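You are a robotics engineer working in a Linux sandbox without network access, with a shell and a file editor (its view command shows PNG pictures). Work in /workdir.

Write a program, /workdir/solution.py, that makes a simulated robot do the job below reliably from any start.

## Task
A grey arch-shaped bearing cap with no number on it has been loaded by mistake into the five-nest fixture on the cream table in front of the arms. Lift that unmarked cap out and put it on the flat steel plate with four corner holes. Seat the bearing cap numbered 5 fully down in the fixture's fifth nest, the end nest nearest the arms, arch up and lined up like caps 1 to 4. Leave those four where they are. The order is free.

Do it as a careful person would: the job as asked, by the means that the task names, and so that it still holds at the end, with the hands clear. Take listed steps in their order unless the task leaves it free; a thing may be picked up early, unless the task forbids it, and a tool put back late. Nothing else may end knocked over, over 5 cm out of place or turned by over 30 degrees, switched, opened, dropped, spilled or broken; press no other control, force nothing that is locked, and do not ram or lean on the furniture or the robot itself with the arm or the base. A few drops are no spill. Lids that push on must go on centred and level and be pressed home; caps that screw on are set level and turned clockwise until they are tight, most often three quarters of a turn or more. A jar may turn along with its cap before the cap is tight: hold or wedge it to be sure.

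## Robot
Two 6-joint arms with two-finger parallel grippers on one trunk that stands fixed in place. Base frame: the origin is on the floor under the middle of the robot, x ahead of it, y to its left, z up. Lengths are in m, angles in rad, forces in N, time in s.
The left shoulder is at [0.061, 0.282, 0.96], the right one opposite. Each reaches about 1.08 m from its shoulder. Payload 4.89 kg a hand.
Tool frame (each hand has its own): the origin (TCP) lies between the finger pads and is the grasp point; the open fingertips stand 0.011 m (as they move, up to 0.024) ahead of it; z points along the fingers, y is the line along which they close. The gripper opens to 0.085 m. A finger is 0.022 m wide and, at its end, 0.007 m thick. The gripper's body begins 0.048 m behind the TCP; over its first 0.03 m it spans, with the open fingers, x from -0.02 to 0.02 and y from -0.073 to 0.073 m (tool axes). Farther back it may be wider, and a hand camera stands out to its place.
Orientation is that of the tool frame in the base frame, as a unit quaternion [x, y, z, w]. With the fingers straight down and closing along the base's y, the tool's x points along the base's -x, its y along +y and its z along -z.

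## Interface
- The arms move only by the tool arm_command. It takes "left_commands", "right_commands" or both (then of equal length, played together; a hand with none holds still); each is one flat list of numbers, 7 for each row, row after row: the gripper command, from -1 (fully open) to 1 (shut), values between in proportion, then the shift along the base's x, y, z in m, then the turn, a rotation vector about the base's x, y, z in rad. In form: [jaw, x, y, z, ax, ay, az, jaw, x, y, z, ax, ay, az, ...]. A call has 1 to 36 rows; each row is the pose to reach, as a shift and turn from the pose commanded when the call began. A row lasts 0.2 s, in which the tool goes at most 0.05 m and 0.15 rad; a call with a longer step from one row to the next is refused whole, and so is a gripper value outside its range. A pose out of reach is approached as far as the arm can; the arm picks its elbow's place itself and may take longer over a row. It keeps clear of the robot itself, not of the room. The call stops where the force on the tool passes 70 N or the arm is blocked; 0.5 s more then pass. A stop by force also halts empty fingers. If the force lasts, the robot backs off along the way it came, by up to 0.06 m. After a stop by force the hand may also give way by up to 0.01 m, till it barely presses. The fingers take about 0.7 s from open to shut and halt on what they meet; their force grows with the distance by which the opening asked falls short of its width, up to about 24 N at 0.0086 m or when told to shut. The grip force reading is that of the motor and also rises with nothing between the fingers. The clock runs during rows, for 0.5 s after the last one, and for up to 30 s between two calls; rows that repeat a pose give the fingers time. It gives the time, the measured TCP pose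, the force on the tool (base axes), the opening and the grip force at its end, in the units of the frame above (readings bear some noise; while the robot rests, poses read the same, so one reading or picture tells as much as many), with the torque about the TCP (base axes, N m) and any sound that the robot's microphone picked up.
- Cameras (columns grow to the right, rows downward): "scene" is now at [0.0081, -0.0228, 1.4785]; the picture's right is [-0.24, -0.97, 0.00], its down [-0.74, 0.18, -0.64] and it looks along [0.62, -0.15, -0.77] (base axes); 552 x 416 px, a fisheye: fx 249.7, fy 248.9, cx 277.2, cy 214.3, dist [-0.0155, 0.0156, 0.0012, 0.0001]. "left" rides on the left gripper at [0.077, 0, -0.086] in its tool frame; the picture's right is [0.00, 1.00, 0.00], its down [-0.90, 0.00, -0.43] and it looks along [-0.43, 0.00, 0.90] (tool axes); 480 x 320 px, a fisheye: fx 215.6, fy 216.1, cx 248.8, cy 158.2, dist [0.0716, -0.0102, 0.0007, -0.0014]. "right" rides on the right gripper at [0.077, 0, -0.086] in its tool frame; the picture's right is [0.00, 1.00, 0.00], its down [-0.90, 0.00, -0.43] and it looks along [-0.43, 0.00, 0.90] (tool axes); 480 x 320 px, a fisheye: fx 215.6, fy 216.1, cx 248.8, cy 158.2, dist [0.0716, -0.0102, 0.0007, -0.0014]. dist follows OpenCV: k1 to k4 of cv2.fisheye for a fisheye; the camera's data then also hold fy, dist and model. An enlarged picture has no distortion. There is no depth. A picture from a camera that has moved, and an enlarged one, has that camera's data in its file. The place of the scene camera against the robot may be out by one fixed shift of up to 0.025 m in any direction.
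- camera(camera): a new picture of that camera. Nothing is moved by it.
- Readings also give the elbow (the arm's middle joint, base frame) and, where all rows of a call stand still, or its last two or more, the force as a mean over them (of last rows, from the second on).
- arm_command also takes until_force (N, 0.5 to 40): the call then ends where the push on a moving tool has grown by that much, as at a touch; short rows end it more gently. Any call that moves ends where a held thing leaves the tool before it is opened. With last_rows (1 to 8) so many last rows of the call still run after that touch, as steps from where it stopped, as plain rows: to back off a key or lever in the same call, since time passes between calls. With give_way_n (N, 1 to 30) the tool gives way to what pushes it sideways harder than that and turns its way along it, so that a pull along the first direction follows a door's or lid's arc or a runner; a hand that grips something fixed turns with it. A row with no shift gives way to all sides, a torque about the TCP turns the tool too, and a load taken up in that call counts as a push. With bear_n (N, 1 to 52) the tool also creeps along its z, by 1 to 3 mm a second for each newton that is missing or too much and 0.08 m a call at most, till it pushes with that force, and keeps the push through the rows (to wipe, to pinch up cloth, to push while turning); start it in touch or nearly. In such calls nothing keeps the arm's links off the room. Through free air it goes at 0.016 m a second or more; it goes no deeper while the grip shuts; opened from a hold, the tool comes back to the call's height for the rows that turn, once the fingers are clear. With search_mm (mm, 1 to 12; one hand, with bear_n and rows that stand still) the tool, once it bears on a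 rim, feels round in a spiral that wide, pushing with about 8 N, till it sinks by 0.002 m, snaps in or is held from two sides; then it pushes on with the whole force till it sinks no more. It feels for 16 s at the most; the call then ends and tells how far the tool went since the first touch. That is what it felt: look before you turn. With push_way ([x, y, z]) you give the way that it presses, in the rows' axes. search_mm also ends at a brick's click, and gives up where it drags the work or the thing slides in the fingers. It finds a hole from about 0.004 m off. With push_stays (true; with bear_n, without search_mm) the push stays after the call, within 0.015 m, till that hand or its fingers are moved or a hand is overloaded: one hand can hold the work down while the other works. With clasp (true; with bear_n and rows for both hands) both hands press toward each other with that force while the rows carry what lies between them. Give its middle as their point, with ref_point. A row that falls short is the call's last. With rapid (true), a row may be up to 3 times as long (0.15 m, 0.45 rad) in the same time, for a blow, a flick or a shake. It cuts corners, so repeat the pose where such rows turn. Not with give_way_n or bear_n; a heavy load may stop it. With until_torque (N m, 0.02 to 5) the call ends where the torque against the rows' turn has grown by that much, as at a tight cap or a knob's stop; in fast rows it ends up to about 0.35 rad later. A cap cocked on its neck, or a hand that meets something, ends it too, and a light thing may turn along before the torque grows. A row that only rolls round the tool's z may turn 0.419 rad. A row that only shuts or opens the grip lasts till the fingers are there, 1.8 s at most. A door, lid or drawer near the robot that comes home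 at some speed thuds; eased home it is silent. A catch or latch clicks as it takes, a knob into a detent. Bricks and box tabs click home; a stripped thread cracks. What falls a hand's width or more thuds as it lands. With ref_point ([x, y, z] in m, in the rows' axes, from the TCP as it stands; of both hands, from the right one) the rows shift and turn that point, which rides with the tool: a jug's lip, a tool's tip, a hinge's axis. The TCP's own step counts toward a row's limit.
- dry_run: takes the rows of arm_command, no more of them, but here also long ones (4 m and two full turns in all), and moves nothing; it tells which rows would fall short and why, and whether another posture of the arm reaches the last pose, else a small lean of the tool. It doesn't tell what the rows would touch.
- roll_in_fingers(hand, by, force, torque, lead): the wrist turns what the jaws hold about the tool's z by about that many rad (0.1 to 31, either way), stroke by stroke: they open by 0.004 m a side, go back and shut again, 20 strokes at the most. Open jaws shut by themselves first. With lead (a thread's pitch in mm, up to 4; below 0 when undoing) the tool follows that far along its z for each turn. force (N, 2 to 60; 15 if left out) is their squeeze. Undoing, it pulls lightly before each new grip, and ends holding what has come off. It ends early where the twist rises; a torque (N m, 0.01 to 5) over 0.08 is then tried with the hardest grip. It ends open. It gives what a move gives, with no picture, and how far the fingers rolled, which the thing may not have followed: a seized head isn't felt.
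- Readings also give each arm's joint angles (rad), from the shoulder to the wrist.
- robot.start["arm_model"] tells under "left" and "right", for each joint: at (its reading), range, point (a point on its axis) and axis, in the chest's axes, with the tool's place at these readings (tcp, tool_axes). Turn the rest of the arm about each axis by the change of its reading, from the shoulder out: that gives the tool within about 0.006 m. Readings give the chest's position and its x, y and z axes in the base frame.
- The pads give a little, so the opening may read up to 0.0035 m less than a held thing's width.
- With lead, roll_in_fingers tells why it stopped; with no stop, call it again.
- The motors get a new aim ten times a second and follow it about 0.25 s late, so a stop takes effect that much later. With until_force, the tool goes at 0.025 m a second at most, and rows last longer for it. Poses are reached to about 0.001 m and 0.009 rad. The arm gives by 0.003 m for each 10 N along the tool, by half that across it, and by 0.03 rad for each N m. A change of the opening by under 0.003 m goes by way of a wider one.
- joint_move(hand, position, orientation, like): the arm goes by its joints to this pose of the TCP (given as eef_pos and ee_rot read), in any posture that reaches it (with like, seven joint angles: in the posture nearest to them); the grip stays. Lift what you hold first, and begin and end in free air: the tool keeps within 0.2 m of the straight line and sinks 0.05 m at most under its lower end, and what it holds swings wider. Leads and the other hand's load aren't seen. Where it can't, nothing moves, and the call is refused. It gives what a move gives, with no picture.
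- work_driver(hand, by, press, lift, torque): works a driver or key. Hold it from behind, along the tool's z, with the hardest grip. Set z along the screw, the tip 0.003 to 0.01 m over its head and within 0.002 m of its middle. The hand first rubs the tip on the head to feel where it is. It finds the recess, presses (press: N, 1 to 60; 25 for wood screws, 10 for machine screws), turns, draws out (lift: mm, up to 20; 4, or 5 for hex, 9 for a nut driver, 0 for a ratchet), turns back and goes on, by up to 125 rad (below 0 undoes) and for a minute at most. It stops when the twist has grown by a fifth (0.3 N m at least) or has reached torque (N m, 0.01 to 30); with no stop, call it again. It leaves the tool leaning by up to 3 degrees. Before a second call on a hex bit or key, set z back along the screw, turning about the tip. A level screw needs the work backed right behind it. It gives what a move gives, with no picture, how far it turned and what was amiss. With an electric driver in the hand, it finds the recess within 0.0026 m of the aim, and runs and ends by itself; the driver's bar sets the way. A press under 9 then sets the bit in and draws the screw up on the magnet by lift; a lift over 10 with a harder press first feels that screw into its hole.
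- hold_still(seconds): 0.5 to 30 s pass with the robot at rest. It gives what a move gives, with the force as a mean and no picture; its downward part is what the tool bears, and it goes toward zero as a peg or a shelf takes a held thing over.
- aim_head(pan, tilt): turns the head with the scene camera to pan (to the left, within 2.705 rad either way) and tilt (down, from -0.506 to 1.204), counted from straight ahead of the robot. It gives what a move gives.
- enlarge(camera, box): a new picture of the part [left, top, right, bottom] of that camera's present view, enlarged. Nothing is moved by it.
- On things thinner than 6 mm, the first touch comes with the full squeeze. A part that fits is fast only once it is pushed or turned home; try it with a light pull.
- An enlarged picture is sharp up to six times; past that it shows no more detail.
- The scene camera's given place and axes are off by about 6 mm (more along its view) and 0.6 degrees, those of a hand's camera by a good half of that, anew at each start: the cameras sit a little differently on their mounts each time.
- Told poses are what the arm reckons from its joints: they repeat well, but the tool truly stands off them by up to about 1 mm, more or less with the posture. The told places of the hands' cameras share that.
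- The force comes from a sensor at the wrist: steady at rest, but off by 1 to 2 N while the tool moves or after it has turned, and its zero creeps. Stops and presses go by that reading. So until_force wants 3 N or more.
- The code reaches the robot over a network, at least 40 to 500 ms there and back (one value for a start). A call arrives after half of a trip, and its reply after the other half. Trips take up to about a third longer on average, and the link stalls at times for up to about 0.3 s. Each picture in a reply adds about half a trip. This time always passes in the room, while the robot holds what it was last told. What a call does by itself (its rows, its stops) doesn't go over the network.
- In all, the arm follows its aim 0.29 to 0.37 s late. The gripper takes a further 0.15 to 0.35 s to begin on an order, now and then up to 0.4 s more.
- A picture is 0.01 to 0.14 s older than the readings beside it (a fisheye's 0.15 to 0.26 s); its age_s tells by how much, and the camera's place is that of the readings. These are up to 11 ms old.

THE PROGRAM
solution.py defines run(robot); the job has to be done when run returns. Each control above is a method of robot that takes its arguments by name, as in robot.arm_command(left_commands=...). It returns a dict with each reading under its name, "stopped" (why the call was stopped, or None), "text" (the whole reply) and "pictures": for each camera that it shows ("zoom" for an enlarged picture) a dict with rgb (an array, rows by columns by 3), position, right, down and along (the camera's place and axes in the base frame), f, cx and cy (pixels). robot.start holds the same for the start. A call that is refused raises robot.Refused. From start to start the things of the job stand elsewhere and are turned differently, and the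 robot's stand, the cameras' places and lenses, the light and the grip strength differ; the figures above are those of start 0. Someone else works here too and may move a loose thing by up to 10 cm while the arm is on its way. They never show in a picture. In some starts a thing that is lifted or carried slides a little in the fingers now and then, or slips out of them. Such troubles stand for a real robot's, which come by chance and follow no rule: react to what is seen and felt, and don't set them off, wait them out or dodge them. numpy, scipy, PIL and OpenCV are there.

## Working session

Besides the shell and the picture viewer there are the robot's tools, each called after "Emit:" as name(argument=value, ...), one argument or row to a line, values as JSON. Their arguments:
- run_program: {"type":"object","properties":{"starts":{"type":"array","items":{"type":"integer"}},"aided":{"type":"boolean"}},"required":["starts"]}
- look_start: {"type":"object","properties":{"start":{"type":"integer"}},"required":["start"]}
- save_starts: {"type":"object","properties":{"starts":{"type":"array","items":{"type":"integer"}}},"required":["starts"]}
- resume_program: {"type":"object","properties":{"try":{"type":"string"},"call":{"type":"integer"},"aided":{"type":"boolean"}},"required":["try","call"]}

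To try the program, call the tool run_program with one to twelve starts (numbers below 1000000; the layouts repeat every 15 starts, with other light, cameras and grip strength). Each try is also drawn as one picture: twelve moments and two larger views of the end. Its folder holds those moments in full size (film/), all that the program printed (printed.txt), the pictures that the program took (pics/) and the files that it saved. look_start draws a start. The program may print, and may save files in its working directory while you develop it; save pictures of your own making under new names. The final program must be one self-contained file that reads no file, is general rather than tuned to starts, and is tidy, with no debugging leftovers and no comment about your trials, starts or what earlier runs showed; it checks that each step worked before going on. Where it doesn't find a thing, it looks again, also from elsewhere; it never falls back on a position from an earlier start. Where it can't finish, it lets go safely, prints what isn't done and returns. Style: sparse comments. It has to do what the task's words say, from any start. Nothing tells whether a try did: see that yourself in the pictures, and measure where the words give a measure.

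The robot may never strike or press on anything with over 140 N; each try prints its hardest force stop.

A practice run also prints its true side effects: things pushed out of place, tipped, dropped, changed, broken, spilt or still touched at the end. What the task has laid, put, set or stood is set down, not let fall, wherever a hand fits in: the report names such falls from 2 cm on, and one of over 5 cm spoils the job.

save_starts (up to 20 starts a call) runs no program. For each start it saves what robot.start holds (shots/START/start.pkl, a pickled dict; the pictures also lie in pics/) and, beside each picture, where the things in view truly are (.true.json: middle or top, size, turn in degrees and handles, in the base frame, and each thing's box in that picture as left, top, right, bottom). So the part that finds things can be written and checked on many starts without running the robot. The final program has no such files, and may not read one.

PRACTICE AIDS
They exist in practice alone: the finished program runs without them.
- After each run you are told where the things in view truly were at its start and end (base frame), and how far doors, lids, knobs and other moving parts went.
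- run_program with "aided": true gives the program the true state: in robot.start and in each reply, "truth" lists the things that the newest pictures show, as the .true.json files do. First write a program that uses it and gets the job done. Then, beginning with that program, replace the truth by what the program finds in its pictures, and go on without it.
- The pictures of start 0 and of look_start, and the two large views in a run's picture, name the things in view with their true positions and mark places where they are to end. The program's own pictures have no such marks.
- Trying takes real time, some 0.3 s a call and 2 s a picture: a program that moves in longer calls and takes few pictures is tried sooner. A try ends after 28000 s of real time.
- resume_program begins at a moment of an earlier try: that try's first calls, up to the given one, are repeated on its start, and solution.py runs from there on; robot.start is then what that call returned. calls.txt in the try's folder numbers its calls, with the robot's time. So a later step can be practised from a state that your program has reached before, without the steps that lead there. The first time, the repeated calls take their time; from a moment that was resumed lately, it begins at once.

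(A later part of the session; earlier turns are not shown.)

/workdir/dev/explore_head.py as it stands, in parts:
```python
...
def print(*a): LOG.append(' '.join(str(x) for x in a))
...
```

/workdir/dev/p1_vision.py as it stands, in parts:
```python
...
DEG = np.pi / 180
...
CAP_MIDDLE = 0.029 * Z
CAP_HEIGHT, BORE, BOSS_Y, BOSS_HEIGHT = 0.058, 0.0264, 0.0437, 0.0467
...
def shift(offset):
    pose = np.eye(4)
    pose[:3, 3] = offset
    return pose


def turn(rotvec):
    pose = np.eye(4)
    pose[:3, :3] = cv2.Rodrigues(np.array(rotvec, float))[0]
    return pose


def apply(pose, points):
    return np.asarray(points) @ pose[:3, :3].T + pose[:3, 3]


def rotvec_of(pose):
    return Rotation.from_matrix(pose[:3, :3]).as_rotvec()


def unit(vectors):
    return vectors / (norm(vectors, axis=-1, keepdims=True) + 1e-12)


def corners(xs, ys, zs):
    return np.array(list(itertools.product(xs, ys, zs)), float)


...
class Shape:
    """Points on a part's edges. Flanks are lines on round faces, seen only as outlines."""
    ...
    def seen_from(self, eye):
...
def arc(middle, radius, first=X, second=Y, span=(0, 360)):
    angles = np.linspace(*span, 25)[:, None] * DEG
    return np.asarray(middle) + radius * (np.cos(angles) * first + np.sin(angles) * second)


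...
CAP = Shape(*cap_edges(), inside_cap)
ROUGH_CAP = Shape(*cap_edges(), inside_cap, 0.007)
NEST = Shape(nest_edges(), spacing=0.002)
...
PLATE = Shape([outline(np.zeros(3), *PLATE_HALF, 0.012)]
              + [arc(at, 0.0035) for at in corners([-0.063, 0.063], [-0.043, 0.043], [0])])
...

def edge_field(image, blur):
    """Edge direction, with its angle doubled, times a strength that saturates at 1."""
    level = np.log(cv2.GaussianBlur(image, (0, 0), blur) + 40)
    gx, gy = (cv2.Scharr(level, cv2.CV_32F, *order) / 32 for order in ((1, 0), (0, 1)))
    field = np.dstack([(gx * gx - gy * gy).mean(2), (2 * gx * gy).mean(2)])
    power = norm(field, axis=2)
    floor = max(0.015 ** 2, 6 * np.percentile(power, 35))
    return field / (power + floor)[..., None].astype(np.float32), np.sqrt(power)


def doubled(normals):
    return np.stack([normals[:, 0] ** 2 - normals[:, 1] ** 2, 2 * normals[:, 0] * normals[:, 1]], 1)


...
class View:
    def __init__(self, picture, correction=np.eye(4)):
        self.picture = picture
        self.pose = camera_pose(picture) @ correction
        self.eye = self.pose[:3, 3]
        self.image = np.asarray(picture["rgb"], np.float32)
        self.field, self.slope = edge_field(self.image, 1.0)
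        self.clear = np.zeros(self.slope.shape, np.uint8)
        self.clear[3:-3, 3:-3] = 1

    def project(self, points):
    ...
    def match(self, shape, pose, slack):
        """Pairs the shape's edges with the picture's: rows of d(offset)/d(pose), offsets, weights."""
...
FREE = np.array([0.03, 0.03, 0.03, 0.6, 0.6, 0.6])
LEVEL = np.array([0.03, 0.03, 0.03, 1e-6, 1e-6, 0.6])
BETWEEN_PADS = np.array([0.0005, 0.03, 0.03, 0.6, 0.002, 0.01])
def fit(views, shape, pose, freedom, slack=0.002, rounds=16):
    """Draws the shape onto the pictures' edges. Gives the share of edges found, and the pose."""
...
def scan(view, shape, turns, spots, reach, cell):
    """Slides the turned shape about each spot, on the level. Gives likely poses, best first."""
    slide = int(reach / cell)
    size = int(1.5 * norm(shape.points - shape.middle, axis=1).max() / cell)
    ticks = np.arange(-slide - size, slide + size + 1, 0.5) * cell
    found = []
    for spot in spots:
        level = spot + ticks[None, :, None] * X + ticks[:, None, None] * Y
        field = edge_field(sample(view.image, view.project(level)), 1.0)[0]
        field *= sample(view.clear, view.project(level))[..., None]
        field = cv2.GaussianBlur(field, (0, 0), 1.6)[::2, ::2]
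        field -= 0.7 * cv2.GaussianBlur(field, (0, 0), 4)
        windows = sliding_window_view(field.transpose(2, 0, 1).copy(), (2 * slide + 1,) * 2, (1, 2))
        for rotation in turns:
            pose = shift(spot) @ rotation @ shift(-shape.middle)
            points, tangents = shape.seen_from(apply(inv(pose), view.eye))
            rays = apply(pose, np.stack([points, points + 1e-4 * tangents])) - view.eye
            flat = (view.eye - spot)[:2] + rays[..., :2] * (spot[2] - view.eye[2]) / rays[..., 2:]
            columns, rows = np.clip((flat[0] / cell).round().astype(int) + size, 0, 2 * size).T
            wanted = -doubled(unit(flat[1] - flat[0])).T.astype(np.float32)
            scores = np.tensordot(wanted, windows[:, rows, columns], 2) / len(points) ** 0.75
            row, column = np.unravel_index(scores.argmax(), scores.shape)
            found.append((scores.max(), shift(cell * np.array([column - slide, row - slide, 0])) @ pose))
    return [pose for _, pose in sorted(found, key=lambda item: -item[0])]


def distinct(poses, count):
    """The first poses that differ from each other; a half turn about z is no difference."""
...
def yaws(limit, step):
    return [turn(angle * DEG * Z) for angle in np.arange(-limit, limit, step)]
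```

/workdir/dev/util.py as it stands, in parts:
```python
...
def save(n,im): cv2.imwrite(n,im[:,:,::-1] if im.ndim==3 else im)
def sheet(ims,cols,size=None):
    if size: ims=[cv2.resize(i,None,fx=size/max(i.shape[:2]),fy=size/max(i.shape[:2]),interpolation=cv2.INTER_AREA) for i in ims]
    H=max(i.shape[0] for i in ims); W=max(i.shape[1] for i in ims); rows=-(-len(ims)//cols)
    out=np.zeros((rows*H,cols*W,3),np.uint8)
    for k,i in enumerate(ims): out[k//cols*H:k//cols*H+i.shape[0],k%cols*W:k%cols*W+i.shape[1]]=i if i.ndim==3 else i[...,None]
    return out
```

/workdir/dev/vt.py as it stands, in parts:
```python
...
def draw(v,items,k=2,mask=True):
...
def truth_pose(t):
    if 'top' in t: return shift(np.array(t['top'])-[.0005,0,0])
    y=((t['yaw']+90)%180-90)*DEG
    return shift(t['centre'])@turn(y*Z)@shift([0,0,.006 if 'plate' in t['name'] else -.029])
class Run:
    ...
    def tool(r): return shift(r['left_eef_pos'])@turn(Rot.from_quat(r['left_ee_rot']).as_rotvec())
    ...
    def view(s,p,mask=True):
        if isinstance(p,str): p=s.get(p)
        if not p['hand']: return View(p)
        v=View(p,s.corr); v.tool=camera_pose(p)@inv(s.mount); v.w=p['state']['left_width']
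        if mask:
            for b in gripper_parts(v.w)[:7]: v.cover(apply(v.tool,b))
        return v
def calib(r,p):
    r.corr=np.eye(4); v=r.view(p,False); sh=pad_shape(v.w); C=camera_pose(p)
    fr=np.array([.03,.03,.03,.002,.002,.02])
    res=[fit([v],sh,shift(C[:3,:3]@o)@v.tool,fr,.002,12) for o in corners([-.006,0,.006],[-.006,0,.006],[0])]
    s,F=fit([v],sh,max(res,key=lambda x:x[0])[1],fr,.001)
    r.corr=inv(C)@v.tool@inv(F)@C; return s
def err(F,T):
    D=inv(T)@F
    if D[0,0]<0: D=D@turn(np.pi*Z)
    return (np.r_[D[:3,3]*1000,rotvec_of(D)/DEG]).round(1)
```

```bash
cd /workdir/dev; cat > ed.py <<'EOF'
class Ed:
    def __init__(s,f): s.f=f; s.s=open(f).read()
    def __call__(s,a,b):
        assert s.s.count(a)==1,(s.s.count(a),a)
        s.s=s.s.replace(a,b); open(s.f,'w').write(s.s)
    def between(s,a,b,new):
        i=s.s.index(a); j=s.s.index(b,i+1) if b else len(s.s)
        s.s=s.s[:i]+new+s.s[j:]; open(s.f,'w').write(s.s)
EOF
python3 - <<'EOF'
from ed import Ed
e=Ed('p1_vision.py')
e.between("def edge_field","def doubled",'''def edge_field(image):
    """Edge direction, its angle doubled, times a strength that saturates at 1; and the slope."""
    smooth = cv2.GaussianBlur(image, (0, 0), 1.0)
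    gx, gy = (cv2.Scharr(smooth, cv2.CV_32F, *order) / 32 for order in ((1, 0), (0, 1)))
    field = np.dstack([(gx * gx - gy * gy).sum(2), (2 * gx * gy).sum(2)]) / 3
    power = np.hypot(field[..., 0], field[..., 1])
    floor = np.maximum((0.004 * smooth.sum(2) + 0.4) ** 2, 6 * np.percentile(power, 35))
    return field / (power + floor)[..., None].astype(np.float32), np.sqrt(power)


''')
e("edge_field(self.image, 1.0)","edge_field(self.image)")
e("view.project(level)), 1.0)[0]","view.project(level)))[0]")
EOF
cat > a.py <<'EOF'
from vt import *
E=[];H=[];NE=[]
for s in range(12):
    r=Run(f'005/{s}'); zs=[p for p in r.pics if 'zoom' in p['id']]
    T=zs[0]['truth']; N=truth_pose(T['fifth gantry nest'])
    cs=[]
    for pc in [p for p in zs if p['hand'] and .045<p['state']['left_width']<.065][:4][::-1]: sc=calib(r,pc); cs.append(r.corr[:3,3]*1000)
    v=r.view(zs[2]); a,F=fit([v],CAP,N,LEVEL); E.append(np.r_[err(F,N),err(fit([v],CAP,N,FREE)[1],N)])
    out=[]
    for p in zs:
        if p['hand'] and .02<p['state']['left_width']<.03:
            v=r.view(p); t=min([p['truth'][k] for k in ('bearing cap','unmarked bearing cap')],key=lambda t:norm(t['centre']-v.tool[:3,3]))
            G=truth_pose(t); a,F=fit([v],CAP,G,BETWEEN_PADS)
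            if t['tilt']==0 and a>.4: H.append(err(F,G))
            out.append((round(float(a),2),t['tilt'],float(err(F,G)[3])))
        if p['hand'] and abs(p['state']['left_eef_pos'][2]-1.052)<.002:
            v=r.view(p); b,F=fit([v],NEST,N,LEVEL); NE.append(err(F,N))
    print(s,np.ptp(cs,0).round(1),E[-1][:3],'nest %.2f'%b,NE[-1][[0,1,2,5]],out)
for A in (E,H,NE): print(np.mean(A,0).round(2),np.std(A,0).round(2))
EOF
python3 a.py
cat > b.py <<'EOF'
from vt import *
for s in range(12):
    r=Run(f'005/{s}'); zs=[p for p in r.pics if 'zoom' in p['id']]
    T=zs[0]['truth']; N=truth_pose(T['fifth gantry nest'])
    calib(r,zs[2]); line=''
    for p in (zs[1],[p for p in r.pics if 'left' in p['id']][0]):
      v=r.view(p)
      for name,sh,rough,z,cell in (('bearing cap',CAP,ROUGH_CAP,1.019,.002),('steel end plate',PLATE,PLATE,1.002,.0025)):
        t0=time.time()
        c=scan(v,rough,yaws(90,4),corners([.71],N[1,3]+np.arange(-.2,.15,.1),[z]),.06,cell)
        res=sorted([fit([v],sh,p,LEVEL,.002) for p in distinct(c,6)],key=lambda x:-x[0]); G=truth_pose(T[name])
        bad=[a for a,F in res if norm(err(F,G)[:3])>10]
        line+=' | %.1fs %.2f (%.2f) %s'%(time.time()-t0,res[0][0],max(bad+[0]),err(res[0][1],G)[:3])
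    print(s,line)
turns=[turn(y*DEG*Z)@turn(p*DEG*X)@turn(a*DEG*Y) for y in range(-90,90,7) for p in (-15,0,15) for a in range(-180,180,15)]
ims=[]
for s,i,j in ((4,'051_left','055'),(5,'026_left','030'),(5,'078_left','083'),(7,'065_left','069')):
    r=Run(f'005/{s}'); zs=[p for p in r.pics if 'zoom' in p['id']]; calib(r,zs[2])
    for k in (i,j):
        v=r.view(k); t0=time.time()
        c=scan(v,ROUGH_CAP,turns,corners([.81],v.tool[1,3]+np.array([-.05,.05]),[.945,.965]),.05,.002); t1=time.time()
        res=sorted([fit([v],CAP,p,FREE,.002)+(n,) for n,p in enumerate(distinct(c,30))],key=lambda x:-x[0])
        print(s,k,'%.1f %.1f'%(t1-t0,time.time()-t1),[(round(float(a),2),n) for a,F,n in res[:5]],apply(res[0][1],CAP_MIDDLE),round(np.arccos(res[0][1][2,2])/DEG))
EOF
python3 b.py
```

```text
0 [0.2 0.1 0.5] [-0.1  0.4 -1. ] nest 0.64 [0.4 0.4 1.1 0.1] [(0.69, 0, -2.1), (0.72, 0, -0.9), (0.72, 0, -0.7), (0.66, 0, -1.1)]
1 [0.2 0.  0.4] [-0.1  0.3 -1. ] nest 0.70 [ 0.8  0.2  1.1 -0.1] [(0.64, 0, -3.0), (0.75, 5, -4.3), (0.75, 0, -0.4), (0.68, 0, -1.6)]
2 [0.1 0.1 0.6] [-0.2 -0.3 -0.1] nest 0.74 [ 0.8 -0.3  1.3  0.1] [(0.62, 0, -1.1), (0.65, 0, -0.8), (0.67, 0, -1.1), (0.64, 0, -0.6)]
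3 [0.2 0.1 0.2] [-0.1  1.1  0.8] nest 0.68 [1.  1.4 3.  0.1] [(0.66, 1, -1.7), (0.72, 0, -1.0), (0.67, 0, -0.3), (0.51, 1, -5.4)]
4 [5.  3.  7.3] [-0.8  0.6 -0.1] nest 0.60 [0.5 0.3 2.1 0. ] [(0.72, 0, 0.3), (0.78, 1, -0.9), (0.77, 0, 0.3), (0.7, 1, -0.0), (0.69, 0, 0.0)]
5 [0.2 0.1 0.5] [-0.3  2.9  0.8] nest 0.65 [0.5 3.  3.3 0.2] [(0.65, 1, -10.3), (0.64, 1, -0.2)]
6 [0.1 0.1 0.3] [-0.6 -0.2 -0.9] nest 0.68 [ 0.5 -0.   0.8 -0.1] [(0.76, 1, 0.3), (0.8, 1, 0.8), (0.71, 0, -0.0), (0.75, 1, -0.9)]
7 [0.1 0.1 0.2] [ 0.3  0.5 -2.2] nest 0.69 [ 0.9  0.4  1.8 -0. ] [(0.58, 0, -4.5), (0.69, 0, -0.7), (0.64, 1, -0.4)]
8 [0.1 0.1 0.1] [-0.8 -0.5 -0.1] nest 0.71 [ 0.2 -0.9  1.9 -0. ] [(0.62, 0, -3.9), (0.72, 0, -0.5), (0.6, 0, -3.4), (0.62, 0, -4.0)]
9 [0.3 0.1 0.1] [-0.8  0.4  0.7] nest 0.68 [ 0.6  0.3  1.5 -0.1] [(0.68, 0, -0.9), (0.7, 0, -0.4), (0.61, 0, -4.7), (0.59, 0, -5.2)]
10 [0.2 0.1 0.2] [-0.2  0.9  0.1] nest 0.70 [1.3 0.9 1.6 0. ] [(0.62, 1, -0.8), (0.67, 0, -0.1), (0.66, 0, -1.0), (0.63, 0, -0.6)]
11 [0.2 0.1 0.4] [-0.5 -0.  -0.6] nest 0.69 [ 0.6 -0.5  1.6  0. ] [(0.66, 0, -1.2), (0.72, 0, -0.5), (0.68, 0, -1.0), (0.66, 0, -1.5)]
[-0.35  0.51 -0.3   0.    0.    0.01  0.05 -0.11  0.2  -0.82 -0.47  0.  ] [0.34 0.85 0.85 0.   0.   0.09 0.98 1.05 0.81 0.36 0.87 0.08]
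[ 0.05 -0.39  0.09 -1.42  0.   -0.06] [0.33 1.37 0.9  1.49 0.   0.21]
[0.68 0.43 1.76 0.   0.   0.02] [0.29 0.97 0.72 0.   0.   0.09]
0  | 0.3s 0.61 (0.41) [ 0.8 -1.  -0.9] | 0.2s 0.68 (0.52) [ 0.1 -0.9  1.2] | 0.4s 0.68 (0.68) [ 46.8 -54.6  30.7] | 0.3s 0.61 (0.54) [ 1.2 -2.1  2.9]
1  | 0.4s 0.64 (0.38) [ 0.6 -0.3  0.3] | 0.3s 0.71 (0.56) [ 0.8 -0.1  1.3] | 0.4s 0.48 (0.48) [ 24.2 220.6  19.5] | 0.3s 0.52 (0.47) [ 2.4 -1.   3.2]
2  | 0.3s 0.74 (0.58) [ 0.4 -1.  -0.2] | 0.2s 0.73 (0.58) [ 0.4 -0.2  2.2] | 0.4s 0.70 (0.59) [ 1.5 -1.6 -0.1] | 0.3s 0.72 (0.55) [ 1.1 -1.3  2.2]
3  | 0.3s 0.60 (0.48) [-1.2 -1.5 -7.3] | 0.2s 0.70 (0.60) [-0.2  1.6  3.1] | 0.4s 0.50 (0.49) [1.4 1.2 1.4] | 0.3s 0.57 (0.56) [0.8 0.8 4.3]
4  | 0.3s 0.66 (0.38) [-0.1 -0.2 -0.5] | 0.2s 0.66 (0.54) [0.2 0.5 2.6] | 0.4s 0.57 (0.42) [ 1.1 -1.5 -3.3] | 0.3s 0.60 (0.60) [   3.9 -259.7    2. ]
5  | 0.4s 0.72 (0.67) [-0.9  1.8 -0.5] | 0.2s 0.71 (0.59) [-0.9  3.1  3.7] | 0.4s 0.68 (0.48) [ 0.1  1.2 -1.2] | 0.3s 0.59 (0.56) [0.3 2.1 4.7]
6  | 0.4s 0.83 (0.50) [-0.3 -0.7 -0.1] | 0.2s 0.71 (0.47) [-0.2 -0.1  2.2] | 0.4s 0.68 (0.68) [ -3.5 -78.1  19.3] | 0.3s 0.61 (0.55) [ 0.8 -0.8  2.7]
7  | 0.4s 0.83 (0.53) [ 0.8 -0.8  0. ] | 0.2s 0.77 (0.55) [ 0.9 -0.1  1.7] | 0.4s 0.68 (0.64) [ 1.4 -1.4 -0.6] | 0.3s 0.59 (0.51) [ 1.8 -0.7  3.2]
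8  | 0.3s 0.81 (0.48) [-0.6 -1.8  0.4] | 0.2s 0.74 (0.46) [-0.5 -1.   2. ] | 0.4s 0.58 (0.53) [ 1.6 -2.6 -0.2] | 0.3s 0.59 (0.46) [ 1.9 -2.3  2.9]
9  | 0.4s 0.81 (0.50) [-0.5 -1.   0.1] | 0.3s 0.71 (0.53) [-0.6 -0.3  2.8] | 0.4s 0.69 (0.63) [ 0.1 -1.8 -0.6] | 0.3s 0.70 (0.63) [-0.  -0.7  3.2]
10  | 0.4s 0.83 (0.66) [0.5 0.3 0.8] | 0.3s 0.74 (0.51) [0.1 1.  2.8] | 0.4s 0.69 (0.69) [ -0.9 -76.   24.3] | 0.3s 0.62 (0.53) [ 2.5 -0.7  3.3]
11  | 0.3s 0.83 (0.54) [-0.1 -1.9  0.8] | 0.3s 0.68 (0.55) [-0.3 -1.4  2.2] | 0.4s 0.70 (0.63) [ 0.4 -3.2 -0.1] | 0.3s 0.62 (0.43) [ 0.9 -2.2  3.8]
4 051_left 5.3 0.6 [(0.69, 25), (0.68, 8), (0.68, 1), (0.67, 13), (0.65, 29)] [0.7543 0.0543 0.9024] 166
4 055 6.0 0.6 [(0.66, 0), (0.61, 19), (0.59, 10), (0.58, 1), (0.58, 9)] [ 0.8634 -0.029   0.9616] 154
5 026_left 5.7 0.6 [(0.73, 17), (0.73, 19), (0.62, 1), (0.62, 11), (0.61, 23)] [0.8154 0.1396 0.8867] 160
5 030 5.9 0.7 [(0.67, 28), (0.59, 14), (0.58, 5), (0.55, 12), (0.54, 2)] [0.7947 0.1096 0.9474] 169
5 078_left 5.8 0.6 [(0.75, 22), (0.72, 0), (0.72, 20), (0.6, 9), (0.57, 8)] [ 0.7694 -0.0321  0.9917] 161
5 083 6.0 0.6 [(0.69, 7), (0.64, 27), (0.55, 6), (0.54, 5), (0.54, 15)] [ 0.7638 -0.062   0.9424] 171
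7 065_left 5.8 0.6 [(0.76, 20), (0.76, 6), (0.71, 26), (0.71, 5), (0.69, 25)] [ 0.7684 -0.0002  0.9838] 166
7 069 5.8 0.6 [(0.73, 9), (0.7, 28), (0.68, 1), (0.65, 23), (0.65, 24)] [ 0.7606 -0.0359  0.9151] 171
```

```bash
cd /workdir/dev; cat > c.py <<'EOF'
from vt import *
ims=[]
for s,k in ((5,0),(9,3),(8,0)):
    r=Run(f'005/{s}'); zs=[p for p in r.pics if 'zoom' in p['id']]; calib(r,zs[2])
    p=[p for p in zs if p['hand'] and .02<p['state']['left_width']<.03][k]
    v=r.view(p); t=min([p['truth'][k] for k in ('bearing cap','unmarked bearing cap')],key=lambda t:norm(t['centre']-v.tool[:3,3]))
    G=truth_pose(t); a,F=fit([v],CAP,G,BETWEEN_PADS)
    ims+=[draw(v,[(CAP,G)],1.5)[40:,240:480],draw(v,[(CAP,F)],1.5)[40:,240:480]]
    print(rotvec_of(r.corr)/DEG)
save('t.png',sheet(ims,6))
EOF
python3 c.py
```

```text
[ 0.0019 -0.0253  0.0453]
[-0.0026 -0.0662  0.1339]
[-0.0036 -0.0688  0.1475]
```

View /workdir/dev/t.png

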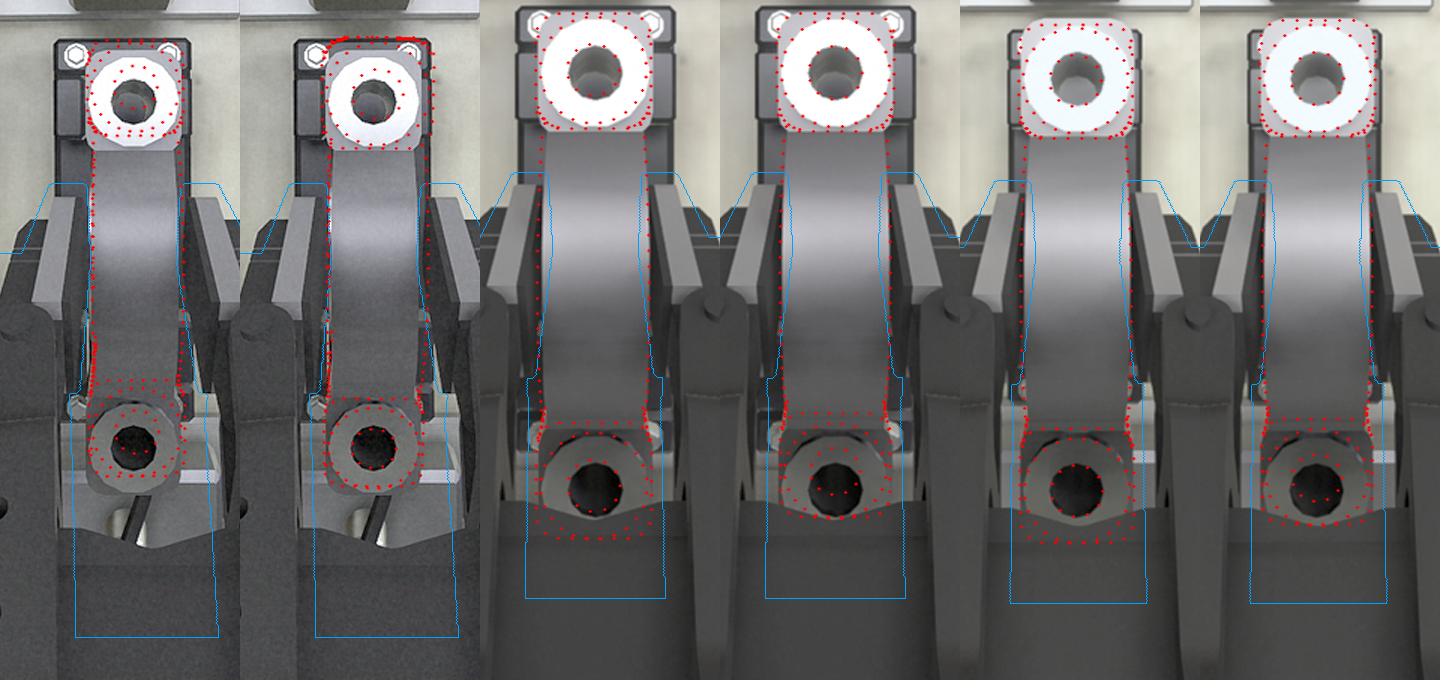

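```bash
cd /workdir/dev; python3 - <<'EOF'
from ed import Ed
e=Ed('p1_vision.py')
e("[-0.08, -0.0625]","[-0.08, -0.055]")
e("""(0.02, [(half + 0.002, tip - 0.038), (half + 0.014, tip - 0.038),
                      (0.008, -0.075)""","""(0.02, [(half + 0.003, tip - 0.038), (half + 0.015, tip - 0.038),
                      (0.009, -0.075)""")
e('''    """Points on a part's edges. Flanks are lines on round faces, seen only as outlines."""

    def __init__(self, lines, flanks=(), solid=None, spacing=0.003):''','''    """Points on a part's edges.

    Flanks are lines on round faces, seen only as outlines. Plain lines lie where no edge is.
    """

    def __init__(self, lines, flanks=(), plain=(), solid=None, spacing=0.003):''')
e("        self.solid = solid\n","        self.solid = solid\n        self.plain = Shape(plain, solid=solid) if plain else None\n")
e("    lines, flanks = [], []\n","    lines, flanks = [], []\n    plain = [arc([x, 0, CAP_HEIGHT - 0.05], 0.05, Y, Z, (58, 122)) for x in (-0.006, 0, 0.006)]\n    plain += [arc(x * X, BORE, Y, Z, (20, 160)) for x in (-0.006, 0, 0.006)]\n")
e("    return lines, flanks\n","""        plain += [corners([x], [side * y], [0.033 - y / 3, 0.05 - y / 6])
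                  for x in (-0.0123, 0.0123) for y in (0.022, 0.038, 0.044, 0.05)]
        plain += [corners([-0.008, 0.008], [side * y], [0]) for y in (0.035, 0.052)]
    return lines, flanks, plain
""")
e("[-0.043, 0.043], [0])])","[-0.043, 0.043], [0])],\n              plain=[corners([-0.055, 0.055], [y], [0]) for y in (-0.045, -0.02, 0.02, 0.045)])")
e('''rows of d(offset)/d(pose), offsets, weights."""''','''d(offset)/d(pose), offset, weight, direction."""''')
e("np.zeros((0, 6)), np.zeros(0), np.zeros(0)","np.zeros((0, 6)), np.zeros(0), np.zeros(0), np.zeros((0, 2))")
e("""        return np.hstack([across, np.cross(points, across)]) / scale, offsets, np.minimum(2 * total, 1)
""",'''        rows = np.hstack([across, np.cross(points, across)]) / scale
        return rows, offsets, np.minimum(2 * total, 1), doubled(normals)

    def support(self, shape, pose):
        """How well the picture bears the pose out, from 0 to 1."""
        _, _, found, directions = self.match(shape, pose, 0.0003)
        shares = rarity(directions)
        score = shares @ found / max(shares.sum(), 3.5)
        if shape.plain:
            points = apply(pose, shape.plain.seen_from(apply(inv(pose), self.eye))[0])
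            if len(points):
                pixels = self.project(points)[None]
                clear = sample(self.clear, pixels)[0]
                score *= 1 - (sample(self.field, pixels)[0] ** 2).sum(1) @ clear / (clear.sum() + 5)
        return float(score)
''')
e("def sample(image",'''def rarity(directions):
    """Weights that let each edge direction count alike, so that parallel lines match nothing."""
    return 1 / ((np.maximum(directions @ directions.T, 0) ** 6).sum(1) + 2)


def sample(image''')
e.between("def fit(views","def scan(",'''def fit(views, shape, pose, freedom, slack=0.0015, rounds=14):
    """Draws the shape onto the pictures' edges. Gives the support and the pose."""
    for width in np.geomspace(slack, 0.0003, rounds):
        matches = zip(*(view.match(shape, pose, width) for view in views))
        rows, offsets, weights, _ = map(np.concatenate, matches)
        weighted = rows.T * weights
        step = np.linalg.solve(weighted @ rows + np.diag((0.01 / freedom) ** 2), weighted @ offsets)
        pose = pose @ shift(1.5 * step[:3]) @ turn(1.5 * step[3:])
    return np.mean([view.support(shape, pose) for view in views]), pose


''')
e("""            wanted = -doubled(unit(flat[1] - flat[0])).T.astype(np.float32)
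            scores = np.tensordot(wanted, windows[:, rows, columns], 2) / len(points) ** 0.75
""","""            directions = -doubled(unit(flat[1] - flat[0]))
            shares = np.sqrt(rarity(directions))
            wanted = (directions.T * shares / shares.sum() ** 0.6).astype(np.float32)
            scores = np.tensordot(wanted, windows[:, rows, columns], 2)
""")
EOF
sed -i 's/G=truth_pose(t); a,F=fit(\[v\],CAP,G,BETWEEN_PADS)/G=truth_pose(t); R0=v.tool@turn(np.pi\/2*Z)@turn(-(np.pi-25.5*DEG)*X*-1); R0=G.copy(); R0[:3,3]=0; c=scan(v,ROUGH_CAP,[R0@turn(a*DEG*X) for a in range(-20,21,5)],[v.tool[:3,3]-z*Z for z in np.arange(.02,.04,.003)],.01,.001); a,F=max([fit([v],CAP,p,BETWEEN_PADS,.0008) for p in c[:4]],key=lambda x:x[0])/' a.py; python3 a.py | cut -c1-170; python3 b.py
```

```text
0 [0.2 0.1 0.5] [-0.1  0.4 -1.1] nest 0.57 [0.4 0.4 1.1 0.1] [(0.46, 0, -0.9), (0.49, 0, -0.3), (0.5, 0, -0.1), (0.45, 0, -0.3)]
1 [0.3 0.  0.4] [-0.1  0.3 -1. ] nest 0.56 [ 0.8  0.2  1.1 -0.1] [(0.42, 0, -1.4), (0.45, 5, -4.3), (0.48, 0, -0.3), (0.41, 0, -1.3)]
2 [2.1 2.1 7.1] [-0.2 -0.3 -0.1] nest 0.64 [ 0.8 -0.3  1.3  0.1] [(0.44, 0, -0.5), (0.48, 0, -0.4), (0.49, 0, -0.8), (0.44, 0, -0.2)]
3 [2.5 2.5 7.9] [-0.1  1.1  0.7] nest 0.58 [0.9 1.4 3.  0.1] [(0.47, 1, -1.1), (0.47, 0, -0.6), (0.43, 0, -0.1), (0.4, 1, -1.1)]
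4 [4.7 3.  7.2] [-0.8  0.6 -0.1] nest 0.54 [0.6 0.3 2.1 0. ] [(0.56, 0, 0.4), (0.54, 1, -1.0), (0.57, 0, 0.3), (0.35, 1, 10.6), (0.35, 0, 11.3)]
5 [0.2 0.1 0.5] [-0.3  2.9  0.8] nest 0.38 [ 0.4  1.4 -6.4  0.2] [(0.46, 1, -0.3), (0.57, 1, 0.2)]
6 [0.1 0.1 0.3] [-0.6 -0.2 -0.9] nest 0.61 [ 0.5 -0.   0.9 -0.1] [(0.51, 1, 0.4), (0.54, 1, 0.8), (0.51, 0, 0.1), (0.49, 1, -0.9)]
7 [0.1 0.1 0.2] [ 0.3  0.5 -2.2] nest 0.59 [ 0.8  0.4  1.8 -0. ] [(0.46, 0, -0.6), (0.49, 0, -0.2), (0.51, 1, -0.2)]
8 [0.1 0.1 0.2] [-0.8 -0.5 -0.1] nest 0.59 [ 0.2 -0.9  1.9  0. ] [(0.43, 0, -0.7), (0.46, 0, -0.3), (0.47, 0, -0.6), (0.46, 0, -0.6)]
9 [0.3 0.1 0.1] [-0.8  0.4  0.7] nest 0.60 [ 0.6  0.3  1.6 -0.1] [(0.45, 0, -0.7), (0.46, 0, -0.3), (0.51, 0, -0.5), (0.44, 0, -0.4)]
10 [0.2 0.1 0.2] [-0.2  0.9  0.1] nest 0.63 [1.2 0.9 1.6 0.1] [(0.44, 1, -0.4), (0.5, 0, 0.3), (0.51, 0, -0.8), (0.46, 0, 0.0)]
11 [0.1 0.1 0.4] [-0.5 -0.  -0.6] nest 0.60 [ 0.6 -0.5  1.6  0. ] [(0.47, 0, -0.4), (0.53, 0, -0.3), (0.52, 0, -0.4), (0.49, 0, -0.3)]
[-0.35  0.51 -0.32  0.    0.    0.02  0.05 -0.1   0.2  -0.82 -0.46  0.02] [0.34 0.85 0.85 0.   0.   0.09 1.   1.01 0.8  0.34 0.89 0.08]
[ 0.07  0.48  0.29 -0.4   0.   -0.05] [0.37 0.56 0.54 0.39 0.   0.2 ]
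[0.65 0.3  0.97 0.   0.   0.03] [0.26 0.67 2.28 0.   0.   0.09]
0  | 0.3s 0.26 (0.18) [ 0.8 -1.  -0.9] | 0.2s 0.80 (0.18) [ 0.1 -0.9  1.2] | 0.3s 0.21 (0.21) [-42.2  43.3   4. ] | 0.2s 0.70 (0.24) [ 1.2 -2.1  2.9]
1  | 0.3s 0.32 (0.21) [ 0.7 -0.3  0.3] | 0.2s 0.84 (0.19) [ 0.8 -0.1  1.4] | 0.3s 0.23 (0.23) [-42.5 -30.9  -4.4] | 0.2s 0.71 (0.27) [ 2.3 -1.   3.2]
2  | 0.3s 0.31 (0.21) [ 0.4 -1.  -0.2] | 0.3s 0.80 (0.23) [ 0.4 -0.2  2.2] | 0.4s 0.28 (0.21) [ 1.5 -1.6 -0.1] | 0.3s 0.74 (0.21) [ 1.1 -1.3  2.2]
3  | 0.4s 0.35 (0.13) [-1.2 -1.5 -7.2] | 0.3s 0.81 (0.17) [-0.2  1.6  3.1] | 0.4s 0.22 (0.13) [1.4 1.2 1.4] | 0.3s 0.73 (0.25) [0.8 0.8 4.3]
4  | 0.4s 0.35 (0.33) [-0.1 -0.2 -0.5] | 0.3s 0.79 (0.21) [0.2 0.5 2.6] | 0.4s 0.29 (0.20) [ 1.1 -1.5 -3.3] | 0.3s 0.69 (0.23) [ 1.6 -0.5  2.4]
5  | 0.3s 0.38 (0.27) [-0.9  1.8 -0.4] | 0.2s 0.83 (0.24) [-0.9  3.1  3.7] | 0.3s 0.32 (0.24) [ 0.1  1.2 -1.2] | 0.2s 0.73 (0.20) [0.3 2.1 4.7]
6  | 0.4s 0.31 (0.22) [-0.3 -0.7 -0. ] | 0.3s 0.78 (0.22) [-0.2 -0.1  2.2] | 0.4s 0.29 (0.29) [ -3.4 -78.1  19.4] | 0.3s 0.73 (0.23) [ 0.7 -0.8  2.7]
7  | 0.4s 0.30 (0.22) [ 0.8 -0.8  0. ] | 0.3s 0.86 (0.24) [ 0.9 -0.1  1.7] | 0.4s 0.27 (0.27) [ -3.3 -77.9  18.1] | 0.3s 0.73 (0.22) [ 1.8 -0.7  3.2]
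8  | 0.3s 0.29 (0.19) [-0.6 -1.8  0.4] | 0.2s 0.84 (0.23) [-0.6 -1.   2. ] | 0.3s 0.21 (0.21) [ -2.6 -77.5  24. ] | 0.3s 0.71 (0.23) [ 1.9 -2.3  2.9]
9  | 0.4s 0.31 (0.21) [-0.5 -1.   0.1] | 0.3s 0.81 (0.22) [-0.7 -0.3  2.8] | 0.4s 0.26 (0.22) [ 0.1 -1.8 -0.6] | 0.2s 0.76 (0.27) [-0.1 -0.8  3.3]
10  | 0.3s 0.28 (0.21) [0.5 0.3 0.8] | 0.2s 0.83 (0.23) [0.1 0.9 2.8] | 0.3s 0.21 (0.21) [-39.8  19.8 -20.7] | 0.2s 0.75 (0.25) [ 2.4 -0.7  3.3]
11  | 0.3s 0.31 (0.21) [-0.1 -1.9  0.8] | 0.2s 0.81 (0.22) [-0.3 -1.4  2.2] | 0.3s 0.27 (0.25) [ 0.4 -3.2 -0.1] | 0.2s 0.74 (0.22) [ 0.9 -2.2  3.8]
4 051_left 4.4 0.5 [(0.36, 26), (0.29, 0), (0.29, 18), (0.27, 3), (0.27, 11)] [0.8203 0.0159 0.9435] 170
4 055 5.7 0.5 [(0.4, 3), (0.27, 13), (0.25, 15), (0.25, 20), (0.25, 16)] [0.7839 0.0616 0.9582] 2
5 026_left 4.3 0.5 [(0.32, 0), (0.28, 1), (0.23, 5), (0.22, 22), (0.22, 3)] [0.7782 0.1192 0.9496] 13
5 030 4.8 0.5 [(0.43, 2), (0.37, 0), (0.28, 1), (0.28, 23), (0.25, 13)] [0.7759 0.1178 0.9598] 8
5 078_left 4.7 0.5 [(0.47, 5), (0.47, 15), (0.47, 1), (0.47, 24), (0.47, 26)] [ 0.7768 -0.065   0.9587] 9
5 083 7.4 0.5 [(0.3, 28), (0.28, 1), (0.26, 24), (0.26, 9), (0.25, 18)] [ 0.7759 -0.0649  0.9558] 11
7 065_left 7.8 0.5 [(0.25, 13), (0.23, 1), (0.23, 12), (0.22, 8), (0.22, 23)] [ 0.7913 -0.0376  0.9586] 67
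7 069 6.8 0.5 [(0.31, 27), (0.18, 19), (0.18, 16), (0.18, 2), (0.18, 26)] [ 0.7912 -0.0365  0.9582] 65
```

```bash
cd /workdir/dev; cat >> vt.py <<'EOF'
def drawsup(v,sh,T,size=460):
    P,_=sh.seen_from(apply(inv(T),v.eye)); U=v.project(apply(T,P)); ok=sample(v.clear,U[None])[0]>0; U=U[ok]; w=v.match(sh,T,.0003)[2]
    c=(U.min(0)+U.max(0))/2; k=size/(np.ptp(U,axis=0).max()*1.15); W=int(size*.7)
    M=np.array([[k,0,W/2-k*c[0]],[0,k,size/2-k*c[1]]]); im=cv2.warpAffine(v.picture['rgb'],M,(W,size),flags=cv2.INTER_CUBIC)
    for u,x in zip(U@M[:,:2].T+M[:,2],w): cv2.circle(im,tuple(int(a) for a in np.round(u*8)),10,(int(255*(1-x)),int(255*x),0),-1,cv2.LINE_AA,3)
    return im
EOF
cat > c.py <<'EOF'
from vt import *
ims=[]
for s,k in ((0,1),(3,1),(8,1),(8,2)):
    r=Run(f'005/{s}'); zs=[p for p in r.pics if 'zoom' in p['id']]; calib(r,zs[2])
    v=r.view(zs[k]); G=truth_pose(zs[0]['truth']['bearing cap' if k==1 else 'unmarked bearing cap']); a,F=fit([v],CAP,G,LEVEL)
    _,_,f,d=v.match(CAP,F,.0003); sh=rarity(d); print(a,sh@f/sh.sum(),sh.sum())
    ims.append(drawsup(v,CAP,F,560))
save('t.png',sheet(ims,4))
EOF
python3 c.py
```

```text
0.26157501878288136 0.6650766461869959 5.172885781637845
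0.3535856319234678 0.6311453170274977 5.523625224093394
0.28611735160893675 0.8515751976498392 5.111983806159935
0.3573612033230951 0.7349157232951091 5.4690282783313755
```

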